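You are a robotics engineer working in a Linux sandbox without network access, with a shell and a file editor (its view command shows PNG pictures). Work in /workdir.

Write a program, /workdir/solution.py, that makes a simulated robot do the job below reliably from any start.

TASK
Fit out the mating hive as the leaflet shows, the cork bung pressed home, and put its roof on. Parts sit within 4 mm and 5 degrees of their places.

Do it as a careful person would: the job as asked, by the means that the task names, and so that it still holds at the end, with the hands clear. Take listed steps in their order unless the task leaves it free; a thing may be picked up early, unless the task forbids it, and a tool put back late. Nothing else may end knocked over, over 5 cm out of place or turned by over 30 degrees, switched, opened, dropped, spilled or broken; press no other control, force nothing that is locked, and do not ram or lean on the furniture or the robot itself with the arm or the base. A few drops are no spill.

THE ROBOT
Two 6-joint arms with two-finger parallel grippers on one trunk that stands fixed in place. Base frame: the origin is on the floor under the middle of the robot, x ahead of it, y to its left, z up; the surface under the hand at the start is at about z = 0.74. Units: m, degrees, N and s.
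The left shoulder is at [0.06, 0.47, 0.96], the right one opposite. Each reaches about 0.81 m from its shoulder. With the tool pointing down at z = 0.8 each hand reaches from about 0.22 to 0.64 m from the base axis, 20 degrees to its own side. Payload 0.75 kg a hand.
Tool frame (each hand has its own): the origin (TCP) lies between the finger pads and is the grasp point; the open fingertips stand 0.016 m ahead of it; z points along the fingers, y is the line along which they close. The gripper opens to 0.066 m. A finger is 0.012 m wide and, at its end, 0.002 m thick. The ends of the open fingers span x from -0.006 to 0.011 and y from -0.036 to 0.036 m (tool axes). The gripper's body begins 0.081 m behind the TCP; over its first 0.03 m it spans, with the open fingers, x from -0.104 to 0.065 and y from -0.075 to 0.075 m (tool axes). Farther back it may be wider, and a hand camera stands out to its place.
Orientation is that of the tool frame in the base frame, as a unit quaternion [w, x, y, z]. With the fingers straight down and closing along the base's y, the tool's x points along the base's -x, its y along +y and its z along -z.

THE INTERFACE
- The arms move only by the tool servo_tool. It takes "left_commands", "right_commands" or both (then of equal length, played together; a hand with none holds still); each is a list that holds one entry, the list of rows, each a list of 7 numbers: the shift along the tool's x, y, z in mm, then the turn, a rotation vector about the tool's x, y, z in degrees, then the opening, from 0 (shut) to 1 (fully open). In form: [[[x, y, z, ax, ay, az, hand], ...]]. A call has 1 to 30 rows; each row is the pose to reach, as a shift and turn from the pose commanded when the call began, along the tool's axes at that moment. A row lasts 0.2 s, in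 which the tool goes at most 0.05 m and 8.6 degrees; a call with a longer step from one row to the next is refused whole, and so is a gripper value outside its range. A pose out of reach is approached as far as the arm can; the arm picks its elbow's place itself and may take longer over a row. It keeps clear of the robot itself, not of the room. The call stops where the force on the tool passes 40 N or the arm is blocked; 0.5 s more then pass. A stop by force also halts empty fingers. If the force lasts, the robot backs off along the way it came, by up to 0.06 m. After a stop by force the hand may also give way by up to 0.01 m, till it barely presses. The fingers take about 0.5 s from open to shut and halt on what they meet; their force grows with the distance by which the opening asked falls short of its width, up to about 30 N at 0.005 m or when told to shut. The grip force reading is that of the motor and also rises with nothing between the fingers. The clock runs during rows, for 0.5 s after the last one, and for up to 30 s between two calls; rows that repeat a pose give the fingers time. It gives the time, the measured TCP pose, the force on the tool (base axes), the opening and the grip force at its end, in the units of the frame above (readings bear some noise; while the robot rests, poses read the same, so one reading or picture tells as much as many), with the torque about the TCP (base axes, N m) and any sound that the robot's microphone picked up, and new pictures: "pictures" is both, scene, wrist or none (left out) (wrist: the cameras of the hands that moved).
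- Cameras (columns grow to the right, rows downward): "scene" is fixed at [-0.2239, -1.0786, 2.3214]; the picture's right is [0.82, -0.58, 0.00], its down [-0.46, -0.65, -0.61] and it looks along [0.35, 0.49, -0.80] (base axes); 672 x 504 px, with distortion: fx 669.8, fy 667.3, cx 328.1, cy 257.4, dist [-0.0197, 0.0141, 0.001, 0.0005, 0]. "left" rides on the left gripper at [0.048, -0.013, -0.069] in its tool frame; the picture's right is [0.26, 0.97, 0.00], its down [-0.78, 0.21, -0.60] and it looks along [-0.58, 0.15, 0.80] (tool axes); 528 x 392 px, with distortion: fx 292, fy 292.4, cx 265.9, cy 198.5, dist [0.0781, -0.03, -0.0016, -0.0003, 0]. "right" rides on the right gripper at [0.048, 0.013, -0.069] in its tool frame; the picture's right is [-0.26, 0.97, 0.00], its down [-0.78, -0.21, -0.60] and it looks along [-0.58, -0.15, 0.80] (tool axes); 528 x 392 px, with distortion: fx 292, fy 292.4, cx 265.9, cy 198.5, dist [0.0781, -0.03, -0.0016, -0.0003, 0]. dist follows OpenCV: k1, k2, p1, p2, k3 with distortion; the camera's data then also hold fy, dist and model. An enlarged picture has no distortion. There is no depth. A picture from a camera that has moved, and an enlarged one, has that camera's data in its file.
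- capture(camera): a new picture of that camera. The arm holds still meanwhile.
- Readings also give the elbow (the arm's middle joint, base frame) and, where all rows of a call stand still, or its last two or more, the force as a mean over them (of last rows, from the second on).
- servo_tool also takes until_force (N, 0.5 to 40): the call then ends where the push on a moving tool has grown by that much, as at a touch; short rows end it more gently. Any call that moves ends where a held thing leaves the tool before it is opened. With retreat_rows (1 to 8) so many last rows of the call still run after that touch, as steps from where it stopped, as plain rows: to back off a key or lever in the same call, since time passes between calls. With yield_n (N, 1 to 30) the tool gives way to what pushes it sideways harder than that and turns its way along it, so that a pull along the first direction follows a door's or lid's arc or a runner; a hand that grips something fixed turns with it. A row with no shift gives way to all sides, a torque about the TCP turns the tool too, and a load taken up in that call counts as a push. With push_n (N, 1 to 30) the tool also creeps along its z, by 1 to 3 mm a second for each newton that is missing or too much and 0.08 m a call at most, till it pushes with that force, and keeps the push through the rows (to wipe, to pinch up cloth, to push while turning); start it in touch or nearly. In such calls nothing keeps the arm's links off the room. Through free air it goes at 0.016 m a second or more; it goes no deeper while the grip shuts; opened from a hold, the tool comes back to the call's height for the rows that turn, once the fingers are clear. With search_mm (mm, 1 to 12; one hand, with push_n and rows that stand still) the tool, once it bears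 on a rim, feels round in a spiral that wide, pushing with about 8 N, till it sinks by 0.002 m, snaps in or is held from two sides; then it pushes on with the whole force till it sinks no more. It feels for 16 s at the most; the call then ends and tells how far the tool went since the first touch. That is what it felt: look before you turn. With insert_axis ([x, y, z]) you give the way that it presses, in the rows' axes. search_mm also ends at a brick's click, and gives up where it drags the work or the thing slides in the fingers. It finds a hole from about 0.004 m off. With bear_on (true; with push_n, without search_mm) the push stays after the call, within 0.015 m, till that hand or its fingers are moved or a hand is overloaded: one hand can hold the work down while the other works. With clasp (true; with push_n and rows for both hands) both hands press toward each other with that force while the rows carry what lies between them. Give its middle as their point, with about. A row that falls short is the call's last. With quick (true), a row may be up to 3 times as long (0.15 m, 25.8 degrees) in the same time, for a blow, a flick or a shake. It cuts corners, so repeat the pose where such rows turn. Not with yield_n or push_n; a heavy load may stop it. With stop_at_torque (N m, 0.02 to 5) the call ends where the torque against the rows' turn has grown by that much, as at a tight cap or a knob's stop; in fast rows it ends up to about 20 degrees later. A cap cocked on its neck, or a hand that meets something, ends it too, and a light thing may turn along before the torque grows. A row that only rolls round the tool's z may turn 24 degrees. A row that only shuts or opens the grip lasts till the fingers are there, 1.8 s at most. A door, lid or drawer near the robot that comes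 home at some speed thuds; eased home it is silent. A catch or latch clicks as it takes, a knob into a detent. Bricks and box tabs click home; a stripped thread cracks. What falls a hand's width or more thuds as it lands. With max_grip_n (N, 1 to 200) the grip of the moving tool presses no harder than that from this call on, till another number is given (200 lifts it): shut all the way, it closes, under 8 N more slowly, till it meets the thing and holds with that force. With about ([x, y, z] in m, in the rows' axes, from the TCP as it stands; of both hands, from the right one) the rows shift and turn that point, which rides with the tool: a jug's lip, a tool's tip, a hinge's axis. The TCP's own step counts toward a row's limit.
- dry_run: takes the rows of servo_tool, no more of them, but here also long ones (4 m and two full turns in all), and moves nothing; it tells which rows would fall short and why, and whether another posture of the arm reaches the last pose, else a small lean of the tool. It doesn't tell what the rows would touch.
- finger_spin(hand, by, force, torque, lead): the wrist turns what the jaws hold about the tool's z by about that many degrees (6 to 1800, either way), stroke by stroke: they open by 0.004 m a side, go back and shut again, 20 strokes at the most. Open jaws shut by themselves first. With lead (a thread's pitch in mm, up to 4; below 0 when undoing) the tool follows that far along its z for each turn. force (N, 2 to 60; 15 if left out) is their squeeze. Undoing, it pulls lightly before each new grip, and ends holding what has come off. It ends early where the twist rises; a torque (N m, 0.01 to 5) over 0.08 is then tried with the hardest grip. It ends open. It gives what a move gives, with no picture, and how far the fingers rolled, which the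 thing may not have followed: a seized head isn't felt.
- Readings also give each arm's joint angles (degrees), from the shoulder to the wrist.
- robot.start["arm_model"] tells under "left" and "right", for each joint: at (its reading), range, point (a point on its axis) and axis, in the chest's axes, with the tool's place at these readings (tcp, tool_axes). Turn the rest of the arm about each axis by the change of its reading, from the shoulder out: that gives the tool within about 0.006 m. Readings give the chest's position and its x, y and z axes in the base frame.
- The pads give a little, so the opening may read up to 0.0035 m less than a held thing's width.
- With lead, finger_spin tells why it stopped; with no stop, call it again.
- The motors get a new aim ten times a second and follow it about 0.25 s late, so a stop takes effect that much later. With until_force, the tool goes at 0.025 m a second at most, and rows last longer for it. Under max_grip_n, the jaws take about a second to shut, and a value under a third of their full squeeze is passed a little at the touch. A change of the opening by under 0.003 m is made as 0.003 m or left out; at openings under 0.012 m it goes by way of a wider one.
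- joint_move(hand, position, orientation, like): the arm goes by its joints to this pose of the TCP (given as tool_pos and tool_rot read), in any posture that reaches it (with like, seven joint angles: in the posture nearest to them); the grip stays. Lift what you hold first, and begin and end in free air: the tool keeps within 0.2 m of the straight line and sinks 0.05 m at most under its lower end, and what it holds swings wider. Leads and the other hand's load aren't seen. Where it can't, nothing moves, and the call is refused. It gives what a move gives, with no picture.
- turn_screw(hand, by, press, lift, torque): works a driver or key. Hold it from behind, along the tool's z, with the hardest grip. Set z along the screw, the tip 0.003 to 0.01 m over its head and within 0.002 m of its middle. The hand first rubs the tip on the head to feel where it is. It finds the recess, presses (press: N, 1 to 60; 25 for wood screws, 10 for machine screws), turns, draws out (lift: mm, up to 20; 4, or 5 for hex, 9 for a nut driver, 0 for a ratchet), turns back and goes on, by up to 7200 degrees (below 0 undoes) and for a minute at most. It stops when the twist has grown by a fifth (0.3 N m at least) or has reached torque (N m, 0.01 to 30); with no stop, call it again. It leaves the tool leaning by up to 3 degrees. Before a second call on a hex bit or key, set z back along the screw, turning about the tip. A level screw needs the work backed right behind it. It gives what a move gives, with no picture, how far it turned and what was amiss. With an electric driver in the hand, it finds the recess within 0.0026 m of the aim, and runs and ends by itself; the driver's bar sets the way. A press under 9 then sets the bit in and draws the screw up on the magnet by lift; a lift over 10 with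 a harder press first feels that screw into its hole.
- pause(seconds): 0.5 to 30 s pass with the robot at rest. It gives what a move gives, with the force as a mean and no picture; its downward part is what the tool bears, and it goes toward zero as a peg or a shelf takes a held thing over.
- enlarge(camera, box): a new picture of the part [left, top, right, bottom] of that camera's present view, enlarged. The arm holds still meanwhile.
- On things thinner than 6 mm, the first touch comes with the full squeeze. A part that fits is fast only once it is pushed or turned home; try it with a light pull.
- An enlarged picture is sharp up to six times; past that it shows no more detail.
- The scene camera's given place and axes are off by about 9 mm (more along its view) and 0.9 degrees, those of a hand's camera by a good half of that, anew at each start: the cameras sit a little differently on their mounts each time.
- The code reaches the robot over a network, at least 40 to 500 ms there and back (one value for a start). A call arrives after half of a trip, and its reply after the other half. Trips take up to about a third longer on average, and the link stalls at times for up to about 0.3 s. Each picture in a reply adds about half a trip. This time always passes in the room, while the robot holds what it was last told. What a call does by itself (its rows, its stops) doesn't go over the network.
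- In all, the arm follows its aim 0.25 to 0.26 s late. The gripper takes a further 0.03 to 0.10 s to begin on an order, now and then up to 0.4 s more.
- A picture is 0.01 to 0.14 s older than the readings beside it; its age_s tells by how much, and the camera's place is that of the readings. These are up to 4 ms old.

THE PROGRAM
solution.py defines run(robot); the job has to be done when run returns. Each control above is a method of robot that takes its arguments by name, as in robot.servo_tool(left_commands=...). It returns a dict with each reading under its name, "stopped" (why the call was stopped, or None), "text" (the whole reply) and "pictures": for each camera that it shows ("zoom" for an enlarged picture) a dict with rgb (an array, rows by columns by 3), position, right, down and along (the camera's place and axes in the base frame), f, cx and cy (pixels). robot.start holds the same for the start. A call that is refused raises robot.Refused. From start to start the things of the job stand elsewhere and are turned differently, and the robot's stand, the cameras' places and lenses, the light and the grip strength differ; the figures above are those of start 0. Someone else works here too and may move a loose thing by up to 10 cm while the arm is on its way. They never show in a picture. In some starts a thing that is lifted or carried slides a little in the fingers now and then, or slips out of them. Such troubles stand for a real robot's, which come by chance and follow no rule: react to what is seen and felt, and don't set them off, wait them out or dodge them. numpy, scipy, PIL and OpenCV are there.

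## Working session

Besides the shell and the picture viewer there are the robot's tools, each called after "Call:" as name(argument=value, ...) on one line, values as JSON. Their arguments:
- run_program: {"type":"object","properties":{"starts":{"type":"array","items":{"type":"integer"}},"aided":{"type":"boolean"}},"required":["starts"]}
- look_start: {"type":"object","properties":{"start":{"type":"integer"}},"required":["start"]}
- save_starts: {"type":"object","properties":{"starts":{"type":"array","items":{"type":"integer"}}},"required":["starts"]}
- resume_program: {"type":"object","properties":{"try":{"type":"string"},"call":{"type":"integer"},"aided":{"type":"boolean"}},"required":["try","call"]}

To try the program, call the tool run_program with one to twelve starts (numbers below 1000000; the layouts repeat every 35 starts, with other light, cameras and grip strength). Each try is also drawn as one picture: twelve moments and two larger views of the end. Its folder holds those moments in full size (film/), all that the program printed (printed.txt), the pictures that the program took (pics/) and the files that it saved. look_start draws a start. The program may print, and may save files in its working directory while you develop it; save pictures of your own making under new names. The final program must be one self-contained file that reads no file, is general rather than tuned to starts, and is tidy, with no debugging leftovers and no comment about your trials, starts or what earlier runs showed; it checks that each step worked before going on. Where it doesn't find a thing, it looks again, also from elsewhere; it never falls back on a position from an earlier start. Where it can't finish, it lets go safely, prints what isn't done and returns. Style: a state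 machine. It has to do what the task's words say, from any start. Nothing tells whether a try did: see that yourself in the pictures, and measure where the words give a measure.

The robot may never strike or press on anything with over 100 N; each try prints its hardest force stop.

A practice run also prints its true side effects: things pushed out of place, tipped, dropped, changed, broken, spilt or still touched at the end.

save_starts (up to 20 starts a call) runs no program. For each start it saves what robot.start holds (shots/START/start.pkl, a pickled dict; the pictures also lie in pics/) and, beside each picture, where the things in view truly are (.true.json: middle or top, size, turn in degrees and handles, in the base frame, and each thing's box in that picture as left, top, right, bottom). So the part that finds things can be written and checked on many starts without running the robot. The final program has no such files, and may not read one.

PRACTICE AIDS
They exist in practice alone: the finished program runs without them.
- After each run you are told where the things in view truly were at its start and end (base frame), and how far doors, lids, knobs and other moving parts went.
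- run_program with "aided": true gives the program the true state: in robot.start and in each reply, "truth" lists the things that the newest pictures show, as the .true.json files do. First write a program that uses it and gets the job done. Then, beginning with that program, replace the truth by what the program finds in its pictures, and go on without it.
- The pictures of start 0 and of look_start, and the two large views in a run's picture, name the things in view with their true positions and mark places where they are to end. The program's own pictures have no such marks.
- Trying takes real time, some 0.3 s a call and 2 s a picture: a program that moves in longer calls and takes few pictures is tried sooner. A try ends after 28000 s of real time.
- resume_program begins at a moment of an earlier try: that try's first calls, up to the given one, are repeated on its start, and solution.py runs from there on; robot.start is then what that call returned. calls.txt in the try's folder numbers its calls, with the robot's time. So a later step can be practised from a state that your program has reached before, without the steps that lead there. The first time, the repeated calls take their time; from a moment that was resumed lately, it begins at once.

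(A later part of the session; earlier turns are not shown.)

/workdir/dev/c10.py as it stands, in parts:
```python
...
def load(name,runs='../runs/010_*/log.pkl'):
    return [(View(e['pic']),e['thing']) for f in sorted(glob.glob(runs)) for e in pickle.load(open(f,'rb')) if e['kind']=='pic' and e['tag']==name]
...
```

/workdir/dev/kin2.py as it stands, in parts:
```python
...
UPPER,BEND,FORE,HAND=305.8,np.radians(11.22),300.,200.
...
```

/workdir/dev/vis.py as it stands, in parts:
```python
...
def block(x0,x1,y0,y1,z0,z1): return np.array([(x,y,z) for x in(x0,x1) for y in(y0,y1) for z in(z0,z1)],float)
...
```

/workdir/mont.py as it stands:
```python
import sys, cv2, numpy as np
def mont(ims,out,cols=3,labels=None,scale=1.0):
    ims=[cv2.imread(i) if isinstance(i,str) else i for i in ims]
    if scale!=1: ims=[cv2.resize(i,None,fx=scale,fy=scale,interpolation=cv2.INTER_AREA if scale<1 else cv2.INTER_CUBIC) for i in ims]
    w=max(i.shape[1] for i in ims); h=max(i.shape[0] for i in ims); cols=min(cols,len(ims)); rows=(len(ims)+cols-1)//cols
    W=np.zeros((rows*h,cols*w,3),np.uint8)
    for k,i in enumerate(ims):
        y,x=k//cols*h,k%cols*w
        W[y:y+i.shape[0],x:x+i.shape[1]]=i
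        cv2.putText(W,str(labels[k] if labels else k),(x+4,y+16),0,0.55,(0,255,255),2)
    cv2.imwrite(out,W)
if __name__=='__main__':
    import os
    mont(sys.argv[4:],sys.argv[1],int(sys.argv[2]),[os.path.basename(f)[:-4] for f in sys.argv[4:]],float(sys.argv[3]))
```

```bash
cd /workdir
python3 - <<'E'
import json,numpy as np,pickle
D={}
for s in range(20):
    th={}
    for c in ['scene','left','right']:
        for t in json.load(open(f'shots/{s}/pics/000_{c}.true.json'))['things']: th[(t['name'],tuple(t['centre']))]=t
    D[s]=list(th.values())
pickle.dump(D,open('dev/layouts.pkl','wb'))
ab={'hive box':'B','frame stand':'S','syrup feeder':'Fe','feeder float':'fl','entrance slide':'sl','crown board':'Cr','queen cage':'ca','hive roof':'R','cork bung':'co','slotted block':'bl'}
for s in D:
    o=[]
    for n,a in ab.items():
        for t in D[s]:
            if t['name']==n:
                x,y=np.array(t['centre'][:2])*1000; d=np.hypot(x-60,y+470) if a not in('S','Cr') else np.hypot(x-60,y-470)
                o.append('%s %d,%d'%(a,x/10,y/10)+('' if a in('fl','co','ca') else '/%d'%t['yaw'])+('(%d)'%(d/10) if d>560 else ''))
    print(s,' '.join(o))
print({t['name']:(t['size']) for t in D[0] if t['name'] not in ab}, [t['centre'] for s in D for t in D[s] if t['name']=='leaflet'][:20])
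E
python3 mont.py pics/a.png 5 0.46 shots/{0,1,2,3,4,5,6,7,8,9,10,11,12,13,14,15,16,17,18,19}/pics/000_scene.png
```

```text
0 B 39,-9/3 S 36,12/-85 Fe 30,-27/10 fl 30,-38 fl 41,-24 sl 40,-64/-79 Cr 40,38/-83 ca 34,-43 R 56,-44/-70 co 59,-7(66)
1 B 55,-14/175(58) S 47,9/-113 Fe 35,-18/-180 fl 45,-60 fl 47,-35 sl 34,-37/168 Cr 52,39/60 ca 52,-49 R 65,-43/-86(59) co 33,2(56)
2 B 51,-15/-88 S 42,7/-85 Fe 34,-33/152 fl 44,-36 fl 42,-44 sl 64,-32/31(60) Cr 44,30/-159 ca 38,-23 R 61,-54/81(56) co 36,-10
3 B 48,-1/-88(61) S 47,21/-92 Fe 32,-11/-176 fl 47,-23 fl 37,-29 sl 40,-36/5 Cr 45,43/-10 ca 63,-10(68) R 61,-45/-116 co 58,-20(58) bl 37,-40/-87
4 B 41,-9/0 S 44,16/-74 Fe 58,-3/-179(67) fl 39,-24 fl 47,-28 sl 32,-34/-118 Cr 49,46/95 ca 33,-23 R 62,-40/81(57) co 68,-16(68) bl 40,-45/-90
5 B 42,-16/-90 S 49,8/-82(58) Fe 36,-33/-116 fl 31,-43 fl 52,-38 sl 62,-32/-150(58) Cr 54,32/160 ca 37,-45 R 61,-59/95(56) bl 35,-55/-90
6 B 44,-17/-90 S 47,8/-80(56) Fe 43,-70/-64 fl 29,-13 fl 63,-18(64) sl 36,-38/142 Cr 56,37/-116 ca 28,-24 R 57,-47/78 co 28,-32
7 B 61,-29/65(58) S 49,0/-67(64) Fe 39,-47/55 fl 45,-24 fl 41,-76 sl 31,-66/-158 Cr 50,29/-7 ca 40,-56 R 62,-66/166(59) co 38,-15
8 B 47,-5/-91(58) S 49,19/-90 Fe 32,-25/-112 fl 31,-37 fl 44,-40 sl 31,-57/-129 Cr 38,38/3 ca 45,-51 R 58,-35/85 co 34,-4 bl 33,-46/-92
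9 B 59,-19/179(59) S 46,9/-59 Fe 37,-41/-89 fl 41,-17 fl 43,-27 sl 31,-54/177 Cr 51,37/-16 ca 40,-66 R 62,-49/-147(56) co 54,-31 bl 40,-55/-90
10 B 60,-7/6(67) S 47,15/-113 Fe 38,-21/-84 fl 28,-30 fl 39,-30 sl 41,-43/21 Cr 37,42/-157 ca 60,-22(59) R 59,-46/81 co 35,-13
11 B 63,-11/11(67) S 46,15/-96 Fe 38,-15/4 fl 38,-37 fl 44,-28 sl 33,-29/-74 Cr 54,38/26 ca 45,-10 R 63,-39/70(57) co 41,-4 bl 40,-45/-90
12 B 50,-1/-84(63) S 39,21/-93 Fe 43,-26/-78 fl 32,-30 fl 59,-25(57) sl 34,-2/-157 Cr 54,45/89 ca 31,-15 R 61,-40/-179(56) co 46,-16 bl 40,-40/-90
13 B 56,-2/101(67) S 36,23/-110 Fe 34,-23/-91 fl 32,-31 fl 53,-21 sl 33,-9/-76 Cr 51,52/47 ca 28,-49 R 56,-38/-170 co 32,5(58)
14 B 57,-13/-4(61) S 50,9/-98(57) Fe 41,-34/81 fl 30,-38 fl 39,-6 sl 32,-48/174 Cr 49,35/-82 ca 39,-62 R 62,-38/118(57) co 44,-26
15 B 54,-8/81(62) S 56,20/-83(56) Fe 40,-26/-90 fl 33,-34 fl 41,-36 sl 31,-41/-3 Cr 47,43/9 ca 32,-19 R 56,-34/-91 co 38,-13
16 B 65,-11/172(69) S 51,10/-90(58) Fe 48,-33/-88 fl 38,-37 fl 44,-21 sl 36,-47/176 Cr 52,37/38 ca 72,-29(69) R 67,-53/-69(61) co 43,-14
17 B 54,-6/163(63) S 39,25/-97 Fe 32,-15/31 fl 36,-28 fl 30,-49 sl 30,-39/89 Cr 54,49/-169 ca 46,-51 R 58,-31/178 co 53,14(77) bl 34,-39/-91
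18 B 52,-24/-166 S 43,4/-112(56) Fe 38,-40/-94 fl 31,-20 fl 29,-51 sl 32,-72/-108 Cr 41,34/16 ca 26,-61 R 54,-58/-80 co 36,-11
19 B 52,-2/3(64) Fe 35,-23/-22 fl 39,-54 fl 45,-28 sl 56,-44/77 Cr 51,42/17 ca 44,-51 R 62,-29/-175(58) co 34,-5 bl 40,-40/-90
{'comb frame': [0.016, 0.129, 0.1], 'queen excluder': [0.016, 0.129, 0.109]} []
```

View /workdir/pics/a.png

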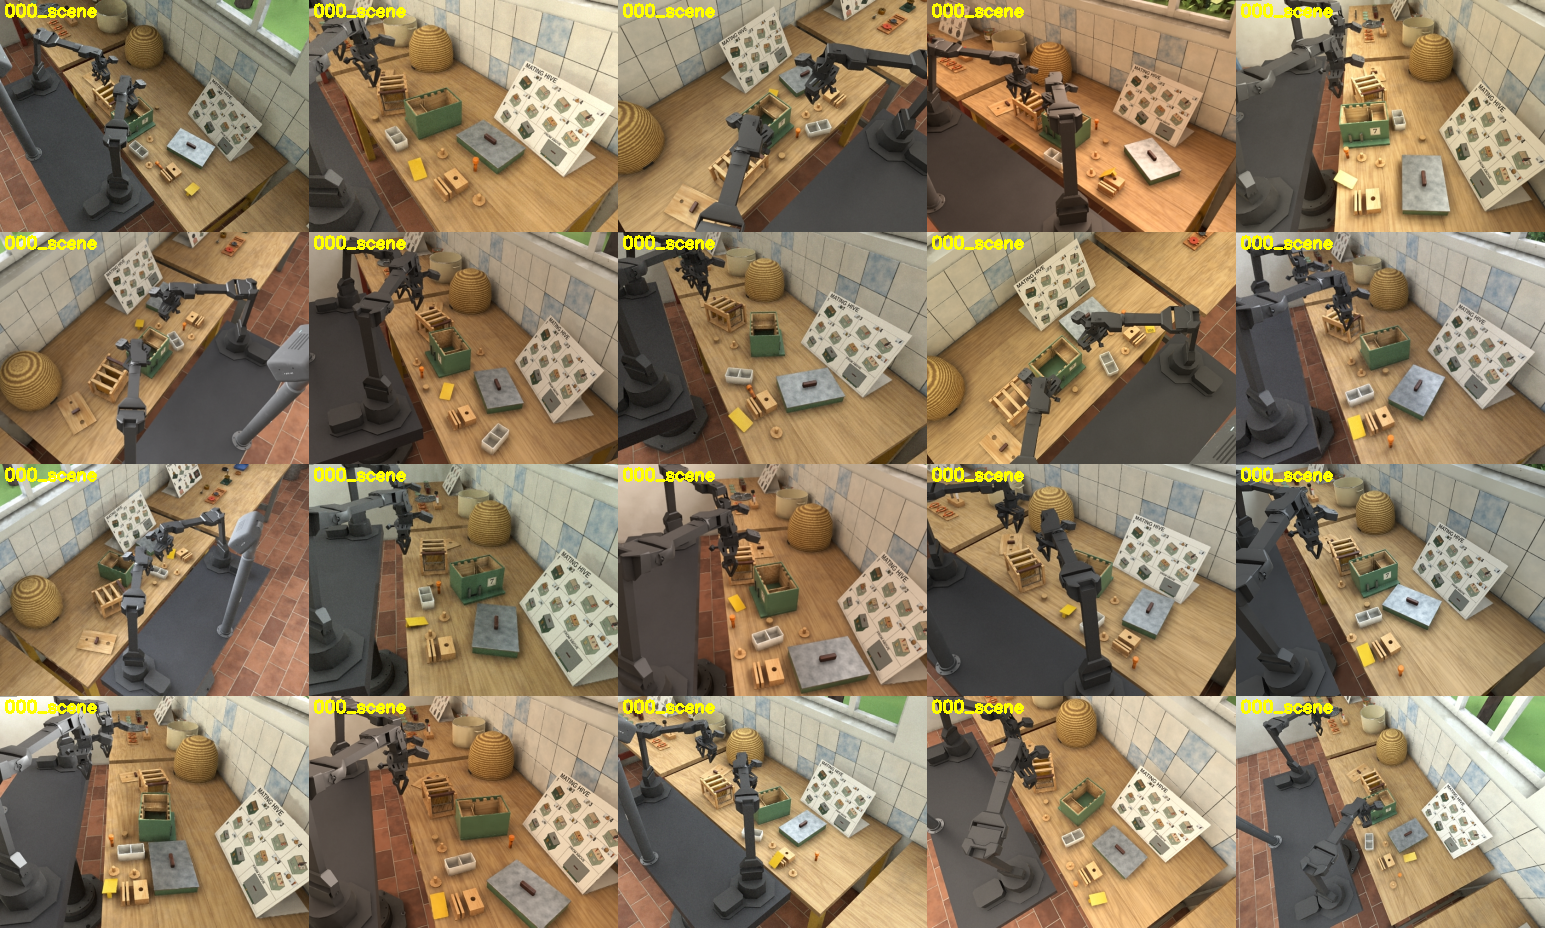

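```bash
cd /workdir && mkdir -p src && cat > src/a_geometry.py <<'E'
"""Fit out the mating hive.

Every part is a small solid model that is found, and then followed, by matching its edges in the
pictures. One Kalman filter holds the poses of the parts together with the errors of the arms and
cameras. A state machine takes the leaflet's steps in order and looks at the result of each.
Lengths are in millimetres and angles in degrees, except in twists (exp6, log6), which use radians.
"""
from collections import namedtuple
from functools import lru_cache

import cv2
import numpy as np
from scipy.spatial import ConvexHull
from scipy.spatial.transform import Rotation

BENCH = 740.0
EYE4 = np.eye(4)
norm = np.linalg.norm


# ------------------------------------------------------------------------------------------ poses

def pose(position=(0, 0, 0), rotation=np.eye(3)):
    T = np.eye(4)
    T[:3, :3], T[:3, 3] = rotation, position
    return T


def shift(x=0.0, y=0.0, z=0.0):
    p = np.stack(np.broadcast_arrays(x, y, z), -1)
    T = np.tile(EYE4, p.shape[:-1] + (1, 1))
    T[..., :3, 3] = p
    return T


def turn(axis, angle):
    a = np.radians(angle)
    i, j = {'x': (1, 2), 'y': (2, 0), 'z': (0, 1)}[axis]
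    T = np.tile(EYE4, np.shape(a) + (1, 1))
    T[..., i, i] = T[..., j, j] = np.cos(a)
    T[..., j, i], T[..., i, j] = np.sin(a), -np.sin(a)
    return T


def inv(T):
    out = T.copy()
    out[..., :3, :3] = R = np.swapaxes(T[..., :3, :3], -1, -2)
    out[..., :3, 3:] = -R @ T[..., :3, 3:]
    return out


def apply(T, points):
    return np.asarray(points) @ np.swapaxes(T[..., :3, :3], -1, -2) + T[..., None, :3, 3]


def exp6(twist):
    return pose(twist[:3], Rotation.from_rotvec(twist[3:]).as_matrix())


def log6(T):
    return np.r_[T[:3, 3], Rotation.from_matrix(T[:3, :3]).as_rotvec()]


def adjoint(T):
    R = T[:3, :3]
    return np.block([[R, np.cross(T[:3, 3], R.T).T], [np.zeros((3, 3)), R]])


def apart(A, B):
    """Distance and angle between two poses."""
    twist = log6(inv(A) @ B)
    return norm(twist[:3]), np.degrees(norm(twist[3:]))


def between(A, B, shares):
    twist = log6(inv(A) @ B)
    return np.array([A @ exp6(twist * share) for share in shares])


def spread(length, angle):
    """Covariance of a twist from standard deviations (one for all axes, or one for each)."""
    return np.diag(np.r_[np.ones(3) * length, np.ones(3) * np.radians(angle)] ** 2)


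def grid(*axes):
    return [a.ravel() for a in np.meshgrid(*axes, indexing='ij')]


# ----------------------------------------------------------------------------------------- solids

def cuboid(x0, x1, y0, y1, z0, z1):
    return np.stack(grid((x0, x1), (y0, y1), (z0, z1)), 1).astype(float)


def circle(radius, z, x=0.0, y=0.0):
    a = np.arange(24) * np.pi / 12
    return np.c_[x + radius * np.cos(a), y + radius * np.sin(a), np.full(24, z)]


def lathe(*radii_and_heights):
    return np.vstack([circle(r, z) for r, z in radii_and_heights])


def prism(outline, axis, *levels):
    return np.vstack([np.insert(np.array(outline, float), axis, level, axis=1) for level in levels])


class Shape:
    """A union of convex solids, each given as (corners, paint), and closed marks as (points, normal).

    It keeps sample points along those edges that can show in a picture."""

    def __init__(self, solids, marks=(), gap=2.5):
        hulls = [ConvexHull(corners) for corners, _ in solids]
        planes = [np.unique(hull.equations.round(5), axis=0) for hull in hulls]
        self.solids, self.planes = solids, np.vstack(planes)
        self.first = np.cumsum([0] + [len(p) for p in planes[:-1]])
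        self.corners = np.vstack([corners for corners, _ in solids])
        self.low, self.high = self.corners.min(0), self.corners.max(0)
        self.middle, self.radius = (self.low + self.high) / 2, norm(self.high - self.low) / 2
        edges = []
        for k, hull in enumerate(hulls):
            normal = hull.equations[:, :3]
            for f, (triangle, neighbours) in enumerate(zip(hull.simplices, hull.neighbors)):
                edges += [(*hull.points[np.delete(triangle, m)].ravel(), *normal[f], *normal[g], k)
                          for m, g in enumerate(neighbours) if g > f and normal[f] @ normal[g] < 0.9999]
        for points, normal in marks:
            edges += [(*a, *b, *normal, *normal, -1) for a, b in zip(points, np.roll(points, 1, axis=0))]
        edges = np.array(edges)
        count = np.maximum(1, np.round(norm(edges[:, 3:6] - edges[:, :3], axis=1) / gap)).astype(int)
        share = np.concatenate([(np.arange(n) + 0.5) / n for n in count])
        edges, count = np.repeat(edges, count, axis=0), np.repeat(count, count)
        run, n1, n2, solid = edges[:, 3:6] - edges[:, :3], edges[:, 6:9], edges[:, 9:12], edges[:, 12].astype(int)
        points = edges[:, :3] + share[:, None] * run
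        paint = np.array([name for _, name in solids] + ['mark'])

        def neighbour(side):
            depth = self.depths(points + 0.15 * side)
            depth[solid >= 0, solid[solid >= 0]] = 1
            return depth.min(1) < 0, paint[depth.argmin(1)] == paint[solid]

        (covered, _), (in1, like1), (in2, like2) = neighbour(n1 + n2), neighbour(n1 - n2), neighbour(n2 - n1)
        seam = ~covered & (in1 & like1 | in2 & like2)
        keep = ((solid < 0) | ~(seam | in1 & in2)) & (paint[solid] != 'plain')
        self.points, self.n1, self.n2 = points[keep], n1[keep], n2[keep]
        self.tangents = (run / norm(run, axis=1, keepdims=True))[keep]
        self.lengths = (norm(run, axis=1) / count)[keep]
        self.rounded = (((n1 * n2).sum(1) > 0.94) & (solid >= 0))[keep]
        cell = min(14.0, self.radius / 4)
        self.probes = points[np.unique(np.round(points / cell), axis=0, return_index=True)[1]]

    def depths(self, points):
        return np.maximum.reduceat(points @ self.planes[:, :3].T + self.planes[:, 3], self.first, axis=1)

    def distance(self, points, limit):
        """A lower bound of the points' distances from the shape; good up to the limit."""
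        out = norm(np.maximum(np.maximum(self.low - points, points - self.high), 0), axis=-1)
        near = out < limit
        close = points[near]
        if len(close):
            inner = np.concatenate([self.depths(close[i:i + 4000]).min(1) for i in range(0, len(close), 4000)])
            out[near] = np.where(out[near] > 0, np.maximum(inner, out[near]), inner)
        return out

    def hides(self, points, eyes):
        """Whether the shape stands between each point and its eye."""
        ray = eyes - points
        length = norm(ray, axis=1, keepdims=True)
        ray = ray / length
        along = np.clip(((self.middle - points) * ray).sum(1, keepdims=True), 0, length)
        out = norm(points + along * ray - self.middle, axis=1) < self.radius
        if out.any():
            slope = ray[out] @ self.planes[:, :3].T
            slope[np.abs(slope) < 1e-9] = 1e-9
            cut = -(points[out] @ self.planes[:, :3].T + self.planes[:, 3] + 0.1) / slope
            enter = np.maximum.reduceat(np.where(slope < 0, cut, 0.3), self.first, axis=1)
            leave = np.minimum.reduceat(np.where(slope > 0, cut, length[out]), self.first, axis=1)
            out[out] = (np.maximum(enter, 0.3) < leave).any(1)
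        return out

    def showing(self, eye):
        """Indices of the edge samples that show from the eye."""
        front1, front2 = (((eye - self.points) * n).sum(1) > 0 for n in (self.n1, self.n2))
        index = np.flatnonzero(np.where(self.rounded, front1 ^ front2, front1 | front2))
        return index[~self.hides(self.points[index], eye)]


def hidden(points, eyes, bodies):
    """Whether any of the bodies, given as (shape, pose), stands between each point and its eye."""
    out = np.zeros(len(points), bool)
    for shape, T in bodies:
        back = inv(T)
        out |= shape.hides(apply(back, points), apply(back, eyes))
    return out


def clearance(points, radii, bodies, limit=30.0):
    """For each set of balls (the last axis but one) its least distance from the bodies, up to the limit."""
    out = np.full(points.shape[:-2], limit)
    flat = points.reshape(-1, 3)
    low, high, reach = flat.min(0), flat.max(0), limit + np.max(radii)
    for shape, T in bodies:
        middle = apply(T, shape.middle)[0]
        if norm(middle - np.clip(middle, low, high)) < shape.radius + reach:
            out = np.minimum(out, (shape.distance(apply(inv(T), points), limit + radii) - radii).min(-1))
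    return out
E
cat > src/b_parts.py <<'E'


# ------------------------------------------------------------------------------------------ parts

UP, FRONT = (0, 0, 1), (0, -1, 0)
PINCH = shift(2.8, 0, 12)           # where the fingertips hold a thing, in the tool's frame
DOWN = turn('y', 180)               # the tool points down and closes along y
HALF_TURN, ROUND = turn('z', [0, 180]), turn('z', np.arange(0, 360, 15))
BAR_TOP = 122.8                     # of a frame that hangs in the box or in the stand
STAND_SLOTS = (-75, -25, 25, 75)

Grip = namedtuple('Grip', 'tool width cost')
Kind = namedtuple('Kind', 'shape symmetry grips rests gates', defaults=(EYE4[None], (), (EYE4,), ()))


def grips(point, heading, width, leans, cost=0.0, upright=0):
    """Tool poses that pinch a point across the heading, leaning about the line of closing."""
    return [Grip(shift(*point) @ turn('z', heading) @ turn('y', lean) @ DOWN @ flip @ inv(PINCH), width,
                 cost + ((lean - upright) / 30) ** 2) for lean in leans for flip in HALF_TURN]


def notched_rails(notches, end, foot):
    """The two rails, in the box and in the stand, whose notches take the frames' bars."""
    cuts = [-end] + [x + side * 8.9 for x in notches for side in (-1, 1)] + [end]
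    solids = []
    for side in (-1, 1):
        solids.append((cuboid(-end, end, side * 57.5, side * 65.6, foot, 111.6), 'wood'))
        for a, b in zip(cuts[::2], cuts[1::2]):
            tooth = [(a, 111.6), (b, 111.6), (b, 122), (b - 2.6 * (b < end), 124.5), (a + 2.6 * (a > -end), 124.5), (a, 122)]
            solids.append((prism(tooth, 1, side * 57.5, side * 65.6), 'wood'))
    return solids


def box_shape():
    solids = notched_rails((-79, -45, -11, 23), 104.2, 12) + [
        (cuboid(-108, 108, -99.5, 69.5, 0, 12), 'green'), (cuboid(35, 39, -57.5, 57.5, 70, 91.3), 'wood'),
        (cuboid(39, 96, -57.5, 57.5, 70, 75.3), 'wood')]
    for s in (-1, 1):
        solids += [(cuboid(-108, 108, s * 65.6, s * 69.5, 12, 130.5), 'green'),
                   (cuboid(s * 104.2, s * 108, -65.6, 65.6, 12, 130.5), 'green'),
                   (cuboid(s * 96, s * 104.2, -57.5, 57.5, 12, 124.5), 'wood'),
                   (cuboid(-45 + s * 25.8, -45 + s * 31, -77, -69.5, 12, 70), 'rail'),
                   (cuboid(-45 + s * 20, -45 + s * 25.8, -77, -73.5, 12, 62), 'rail')]
        guide = [(23 + s * 2.4, 12), (23 + s * 7.4, 12), (23 + s * 7.4, 108), (23 + s * 2.4, 101)]
        solids += [(prism(guide, 1, side * 52.1, side * 57.5), 'wood') for side in (-1, 1)]
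    label = prism([(22.5, 46), (68.5, 46), (68.5, 92), (22.5, 92)], 1, -69.5)
    return Shape(solids, [(label, FRONT)], 4)


def stand_shape():
    solids = notched_rails(STAND_SLOTS, 100, 94.3) + [(cuboid(-100, 100, -69.3, 69.3, 0, 7.7), 'wood')]
    for s in (-1, 1):
        solids.append((cuboid(-100, 100, s * 65.6, s * 69.5, 94.3, 124.5), 'wood'))
        solids += [(cuboid(end * 85.2, end * 100, s * 58.2, s * 69.3, 7.7, 94.3), 'wood') for end in (-1, 1)]
    return Shape(solids, gap=4)


def feeder_shape():
    a = np.radians(np.arange(0, 91, 18))
    corner = np.c_[23.3 + 3.7 * np.cos(a), 52.3 + 3.7 * np.sin(a)]
    solids = [(cuboid(-24.1, 24.1, -53.1, 53.1, 0, 3), 'white'), (cuboid(-24.1, 24.1, -1.9, 1.9, 3, 44), 'white')]
    for s in (-1, 1):
        end = np.vstack([corner[1:], corner[1:] * (-1, 1)]) * (1, s)
        solids += [(cuboid(s * 24.1, s * 27, -53.4, 53.4, 2, 44), 'white'), (prism(end, 2, 2, 44), 'white')]
    return Shape(solids)


def frame_shape():
    solids = [(cuboid(-7.9, 7.9, -64.3, 64.3, -11.2, 0), 'wood'), (cuboid(-5.6, 5.6, -48.7, 48.7, -100.3, -94.9), 'wood'),
              (cuboid(-1, 1, -43.3, 43.3, -94.9, -11.2), 'wax')]
    return Shape(solids + [(cuboid(-5.6, 5.6, s * 43.3, s * 48.7, -94.9, -11.2), 'wood') for s in (-1, 1)])


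def catalogue():
    leans = (-45, -35, -24, -12, 0, 12, 24, 35, 45)
    one_way = (0, 12, 24, 35, 45, 55)
    bar = [grip for y in (0, -25, 25) for grip in grips((0, y, -5), 90, 15.8, leans, abs(y) / 40)]
    wall = [grip for s in (-1, 1) for u in (-1, 1) for grip in
            grips((66 * u, 63.5 * s, 116), 0, 12, leans) + grips((102 * s, 32 * u, 116), 90, 12, leans)]
    plate = [(-22, 0), (22, 0), (24.9, 3), (24.9, 84), (-24.9, 84), (-24.9, 3)]
    return {
        'box': Kind(box_shape(), grips=wall),
        'stand': Kind(stand_shape()),
        'block': Kind(Shape([(cuboid(-40, 40, -50, 50, 0, 4.5), 'wood'), (cuboid(-40, 40, 0, 50, 4.5, 35), 'wood'),
                             (cuboid(-40, 40, -42, -32.6, 4.5, 35), 'wood'), (cuboid(-40, 40, -27.4, -18, 4.5, 35), 'wood')],
                            [(circle(8.4, 35, 0, 25), UP)])),
        'feeder': Kind(feeder_shape(), HALF_TURN,
                       grips((0, 0, 35), 0, 3.8, leans) + grips((0, 0, 33), 90, 54, leans, 0.5), gates=(49.3,)),
        'float': Kind(Shape([(lathe((21, 0), (22, 1), (22, 7), (21, 8)), 'wood'), (lathe((7, 8), (7, 34), (5, 36)), 'wood')]),
                      ROUND, grips((0, 0, 26), 0, 14, one_way), gates=(41,)),
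        'excluder': Kind(Shape([(cuboid(-7.9, 7.9, -64.3, 64.3, -11.2, 0), 'red'), (cuboid(-1.5, 1.5, -56, 56, -109, -11.2), 'steel')]),
                         HALF_TURN, bar, gates=(111, 94, 19)),
        'frame': Kind(frame_shape(), HALF_TURN, bar, gates=(108, 19)),
        'slide': Kind(Shape([(prism(plate, 1, -2.6, 0), 'yellow'), (cuboid(-7.7, 7.7, -25, -2.6, 67, 83), 'yellow')], gap=2),
                      grips=grips((0, -15, 75), 90, 15.6, (-65, -55, -45, -35, -24, -12, -4), upright=-20)
                      + grips((0, -3, 66), 90, 49.8, (25, 35, 45, 55), 0.5, 35),
                      rests=(turn('x', 71.5), turn('x', -90)), gates=(58,)),
        'crown board': Kind(Shape([(cuboid(-103, 103, -64.5, 64.5, 0, 6), 'wood'), (cuboid(-7.3, 7.3, -20.8, 20.8, 6, 23.5), 'red')],
                                  [(circle(11.6, 6, 67.5), UP), (circle(7.6, 6, -62), UP)]),
                            grips=grips((0, 0, 15), 90, 14.6, leans) + grips((0, 0, 15), 0, 42, leans, 0.6), gates=(6,)),
        'cork': Kind(Shape([(lathe((10.5, 0), (11.5, 6)), 'plain'), (lathe((15, 6), (15, 20), (13, 22)), 'cork')], gap=2),
                     ROUND, grips((0, 0, 14.5), 0, 30, one_way), gates=(6,)),
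        'cage': Kind(Shape([(lathe((6.8, 0), (6.8, 50)), 'tube'), (lathe((10.9, 50), (10.9, 65), (8.9, 67)), 'cap')], gap=2),
                     ROUND, grips((0, 0, 58.5), 0, 21.8, one_way), rests=(EYE4, turn('x', 85.3)), gates=(50,)),
        'roof': Kind(Shape([(cuboid(-120.5, 120.5, -81.8, 81.8, 37, 41.5), 'zinc'), (cuboid(-118, 118, -78, 78, 0, 37), 'green'),
                            (cuboid(-28.8, 28.8, -6.9, 6.9, 41.5, 62), 'red')], gap=4), HALF_TURN,
                     grips((0, 0, 52), 0, 13.8, leans) + grips((0, 0, 52), 90, 57.6, leans, 1.0), gates=(16,)),
    }


# The leaflet's steps: each part with its place in the box (feeder at +x, entrance at -y).
STEPS = [('feeder', shift(67.5, 0, 75.3)), ('float', shift(67.5, -27.6, 78.3)), ('float', shift(67.5, 27.6, 78.3)),
         ('excluder', shift(23, 0, BAR_TOP)), ('frame', shift(-11, 0, BAR_TOP)), ('frame', shift(-45, 0, BAR_TOP)),
         ('frame', shift(-79, 0, BAR_TOP)), ('slide', shift(-45, -70.2, 12)), ('crown board', shift(0, 0, 124.5)),
         ('cork', shift(67.5, 0, 124.5)), ('cage', shift(-62, 0, 80.5)), ('roof', shift(0, 0, 115))]
E
python3 - <<'E'
import pickle,numpy as np,time
L=pickle.load(open('runs/010_start8/log.pkl','rb'))
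for i in (198,199,200): print({k:v for k,v in L[i]['pic'].items() if k!='rgb'})
t=time.time(); exec(open('src/a_geometry.py').read()+open('src/b_parts.py').read()); K=catalogue(); print(time.time()-t)
for n,k in K.items(): print(n,len(k.shape.points),len(k.shape.planes),len(k.shape.probes),len(k.grips))
s=pickle.load(open('shots/3/start.pkl','rb')); print(s['arm_model']['right'].keys(), s['arm_model']['right']['point'], s['arm_model']['left']['point'][:2])
E
```

```text
{'position': array([0.3385, 0.214 , 1.0509]), 'right': array([ 0.9828, -0.0755, -0.1688]), 'down': array([ 0.1545, -0.1659,  0.974 ]), 'along': array([-0.1014, -0.9833, -0.1513]), 'f': 484.7, 'cx': 273.1, 'cy': 145.4, 'age_s': 0.037}
{'position': array([0.3385, 0.214 , 1.0508]), 'right': array([ 0.9828, -0.0755, -0.1689]), 'down': array([ 0.1547, -0.166 ,  0.974 ]), 'along': array([-0.1016, -0.9833, -0.1514]), 'f': 961.7, 'cx': 266.8, 'cy': 256.3, 'age_s': 0.022}
{'position': array([ 0.2806, -0.0588,  1.0541]), 'right': array([0.2568, 0.9665, 0.0062]), 'down': array([ 0.7704, -0.2085,  0.6024]), 'along': array([ 0.5836, -0.15  , -0.7981]), 'f': 292.0, 'cx': 265.9, 'cy': 198.5, 'fy': 292.4, 'dist': array([ 0.0781, -0.03  , -0.0016, -0.0003,  0.    ]), 'model': 'radial', 'age_s': 0.04}
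0.7761795520782471
box 2478 190 513 144
stand 1506 130 360 0
block 784 24 103 0
feeder 1386 48 66 36
float 624 124 65 12
excluder 584 12 78 54
frame 976 30 72 54
slide 376 14 39 22
crown board 712 12 78 36
cork 336 76 92 12
cage 936 76 64 12
roof 924 18 156 36
dict_keys(['at', 'range', 'point', 'axis', 'slides', 'tcp', 'tool_axes']) [[0.06, -0.47, -0.0481], [0.06, -0.47, 0.0], [0.06, -0.47, 0.0], [0.1533, -0.3495, 0.2652], [0.2751, -0.1923, 0.2437], [0.336, -0.1137, 0.233], [0.3353, -0.1145, 0.1283]] [[0.06, 0.47, -0.048], [0.06, 0.47, 0.0]]
```

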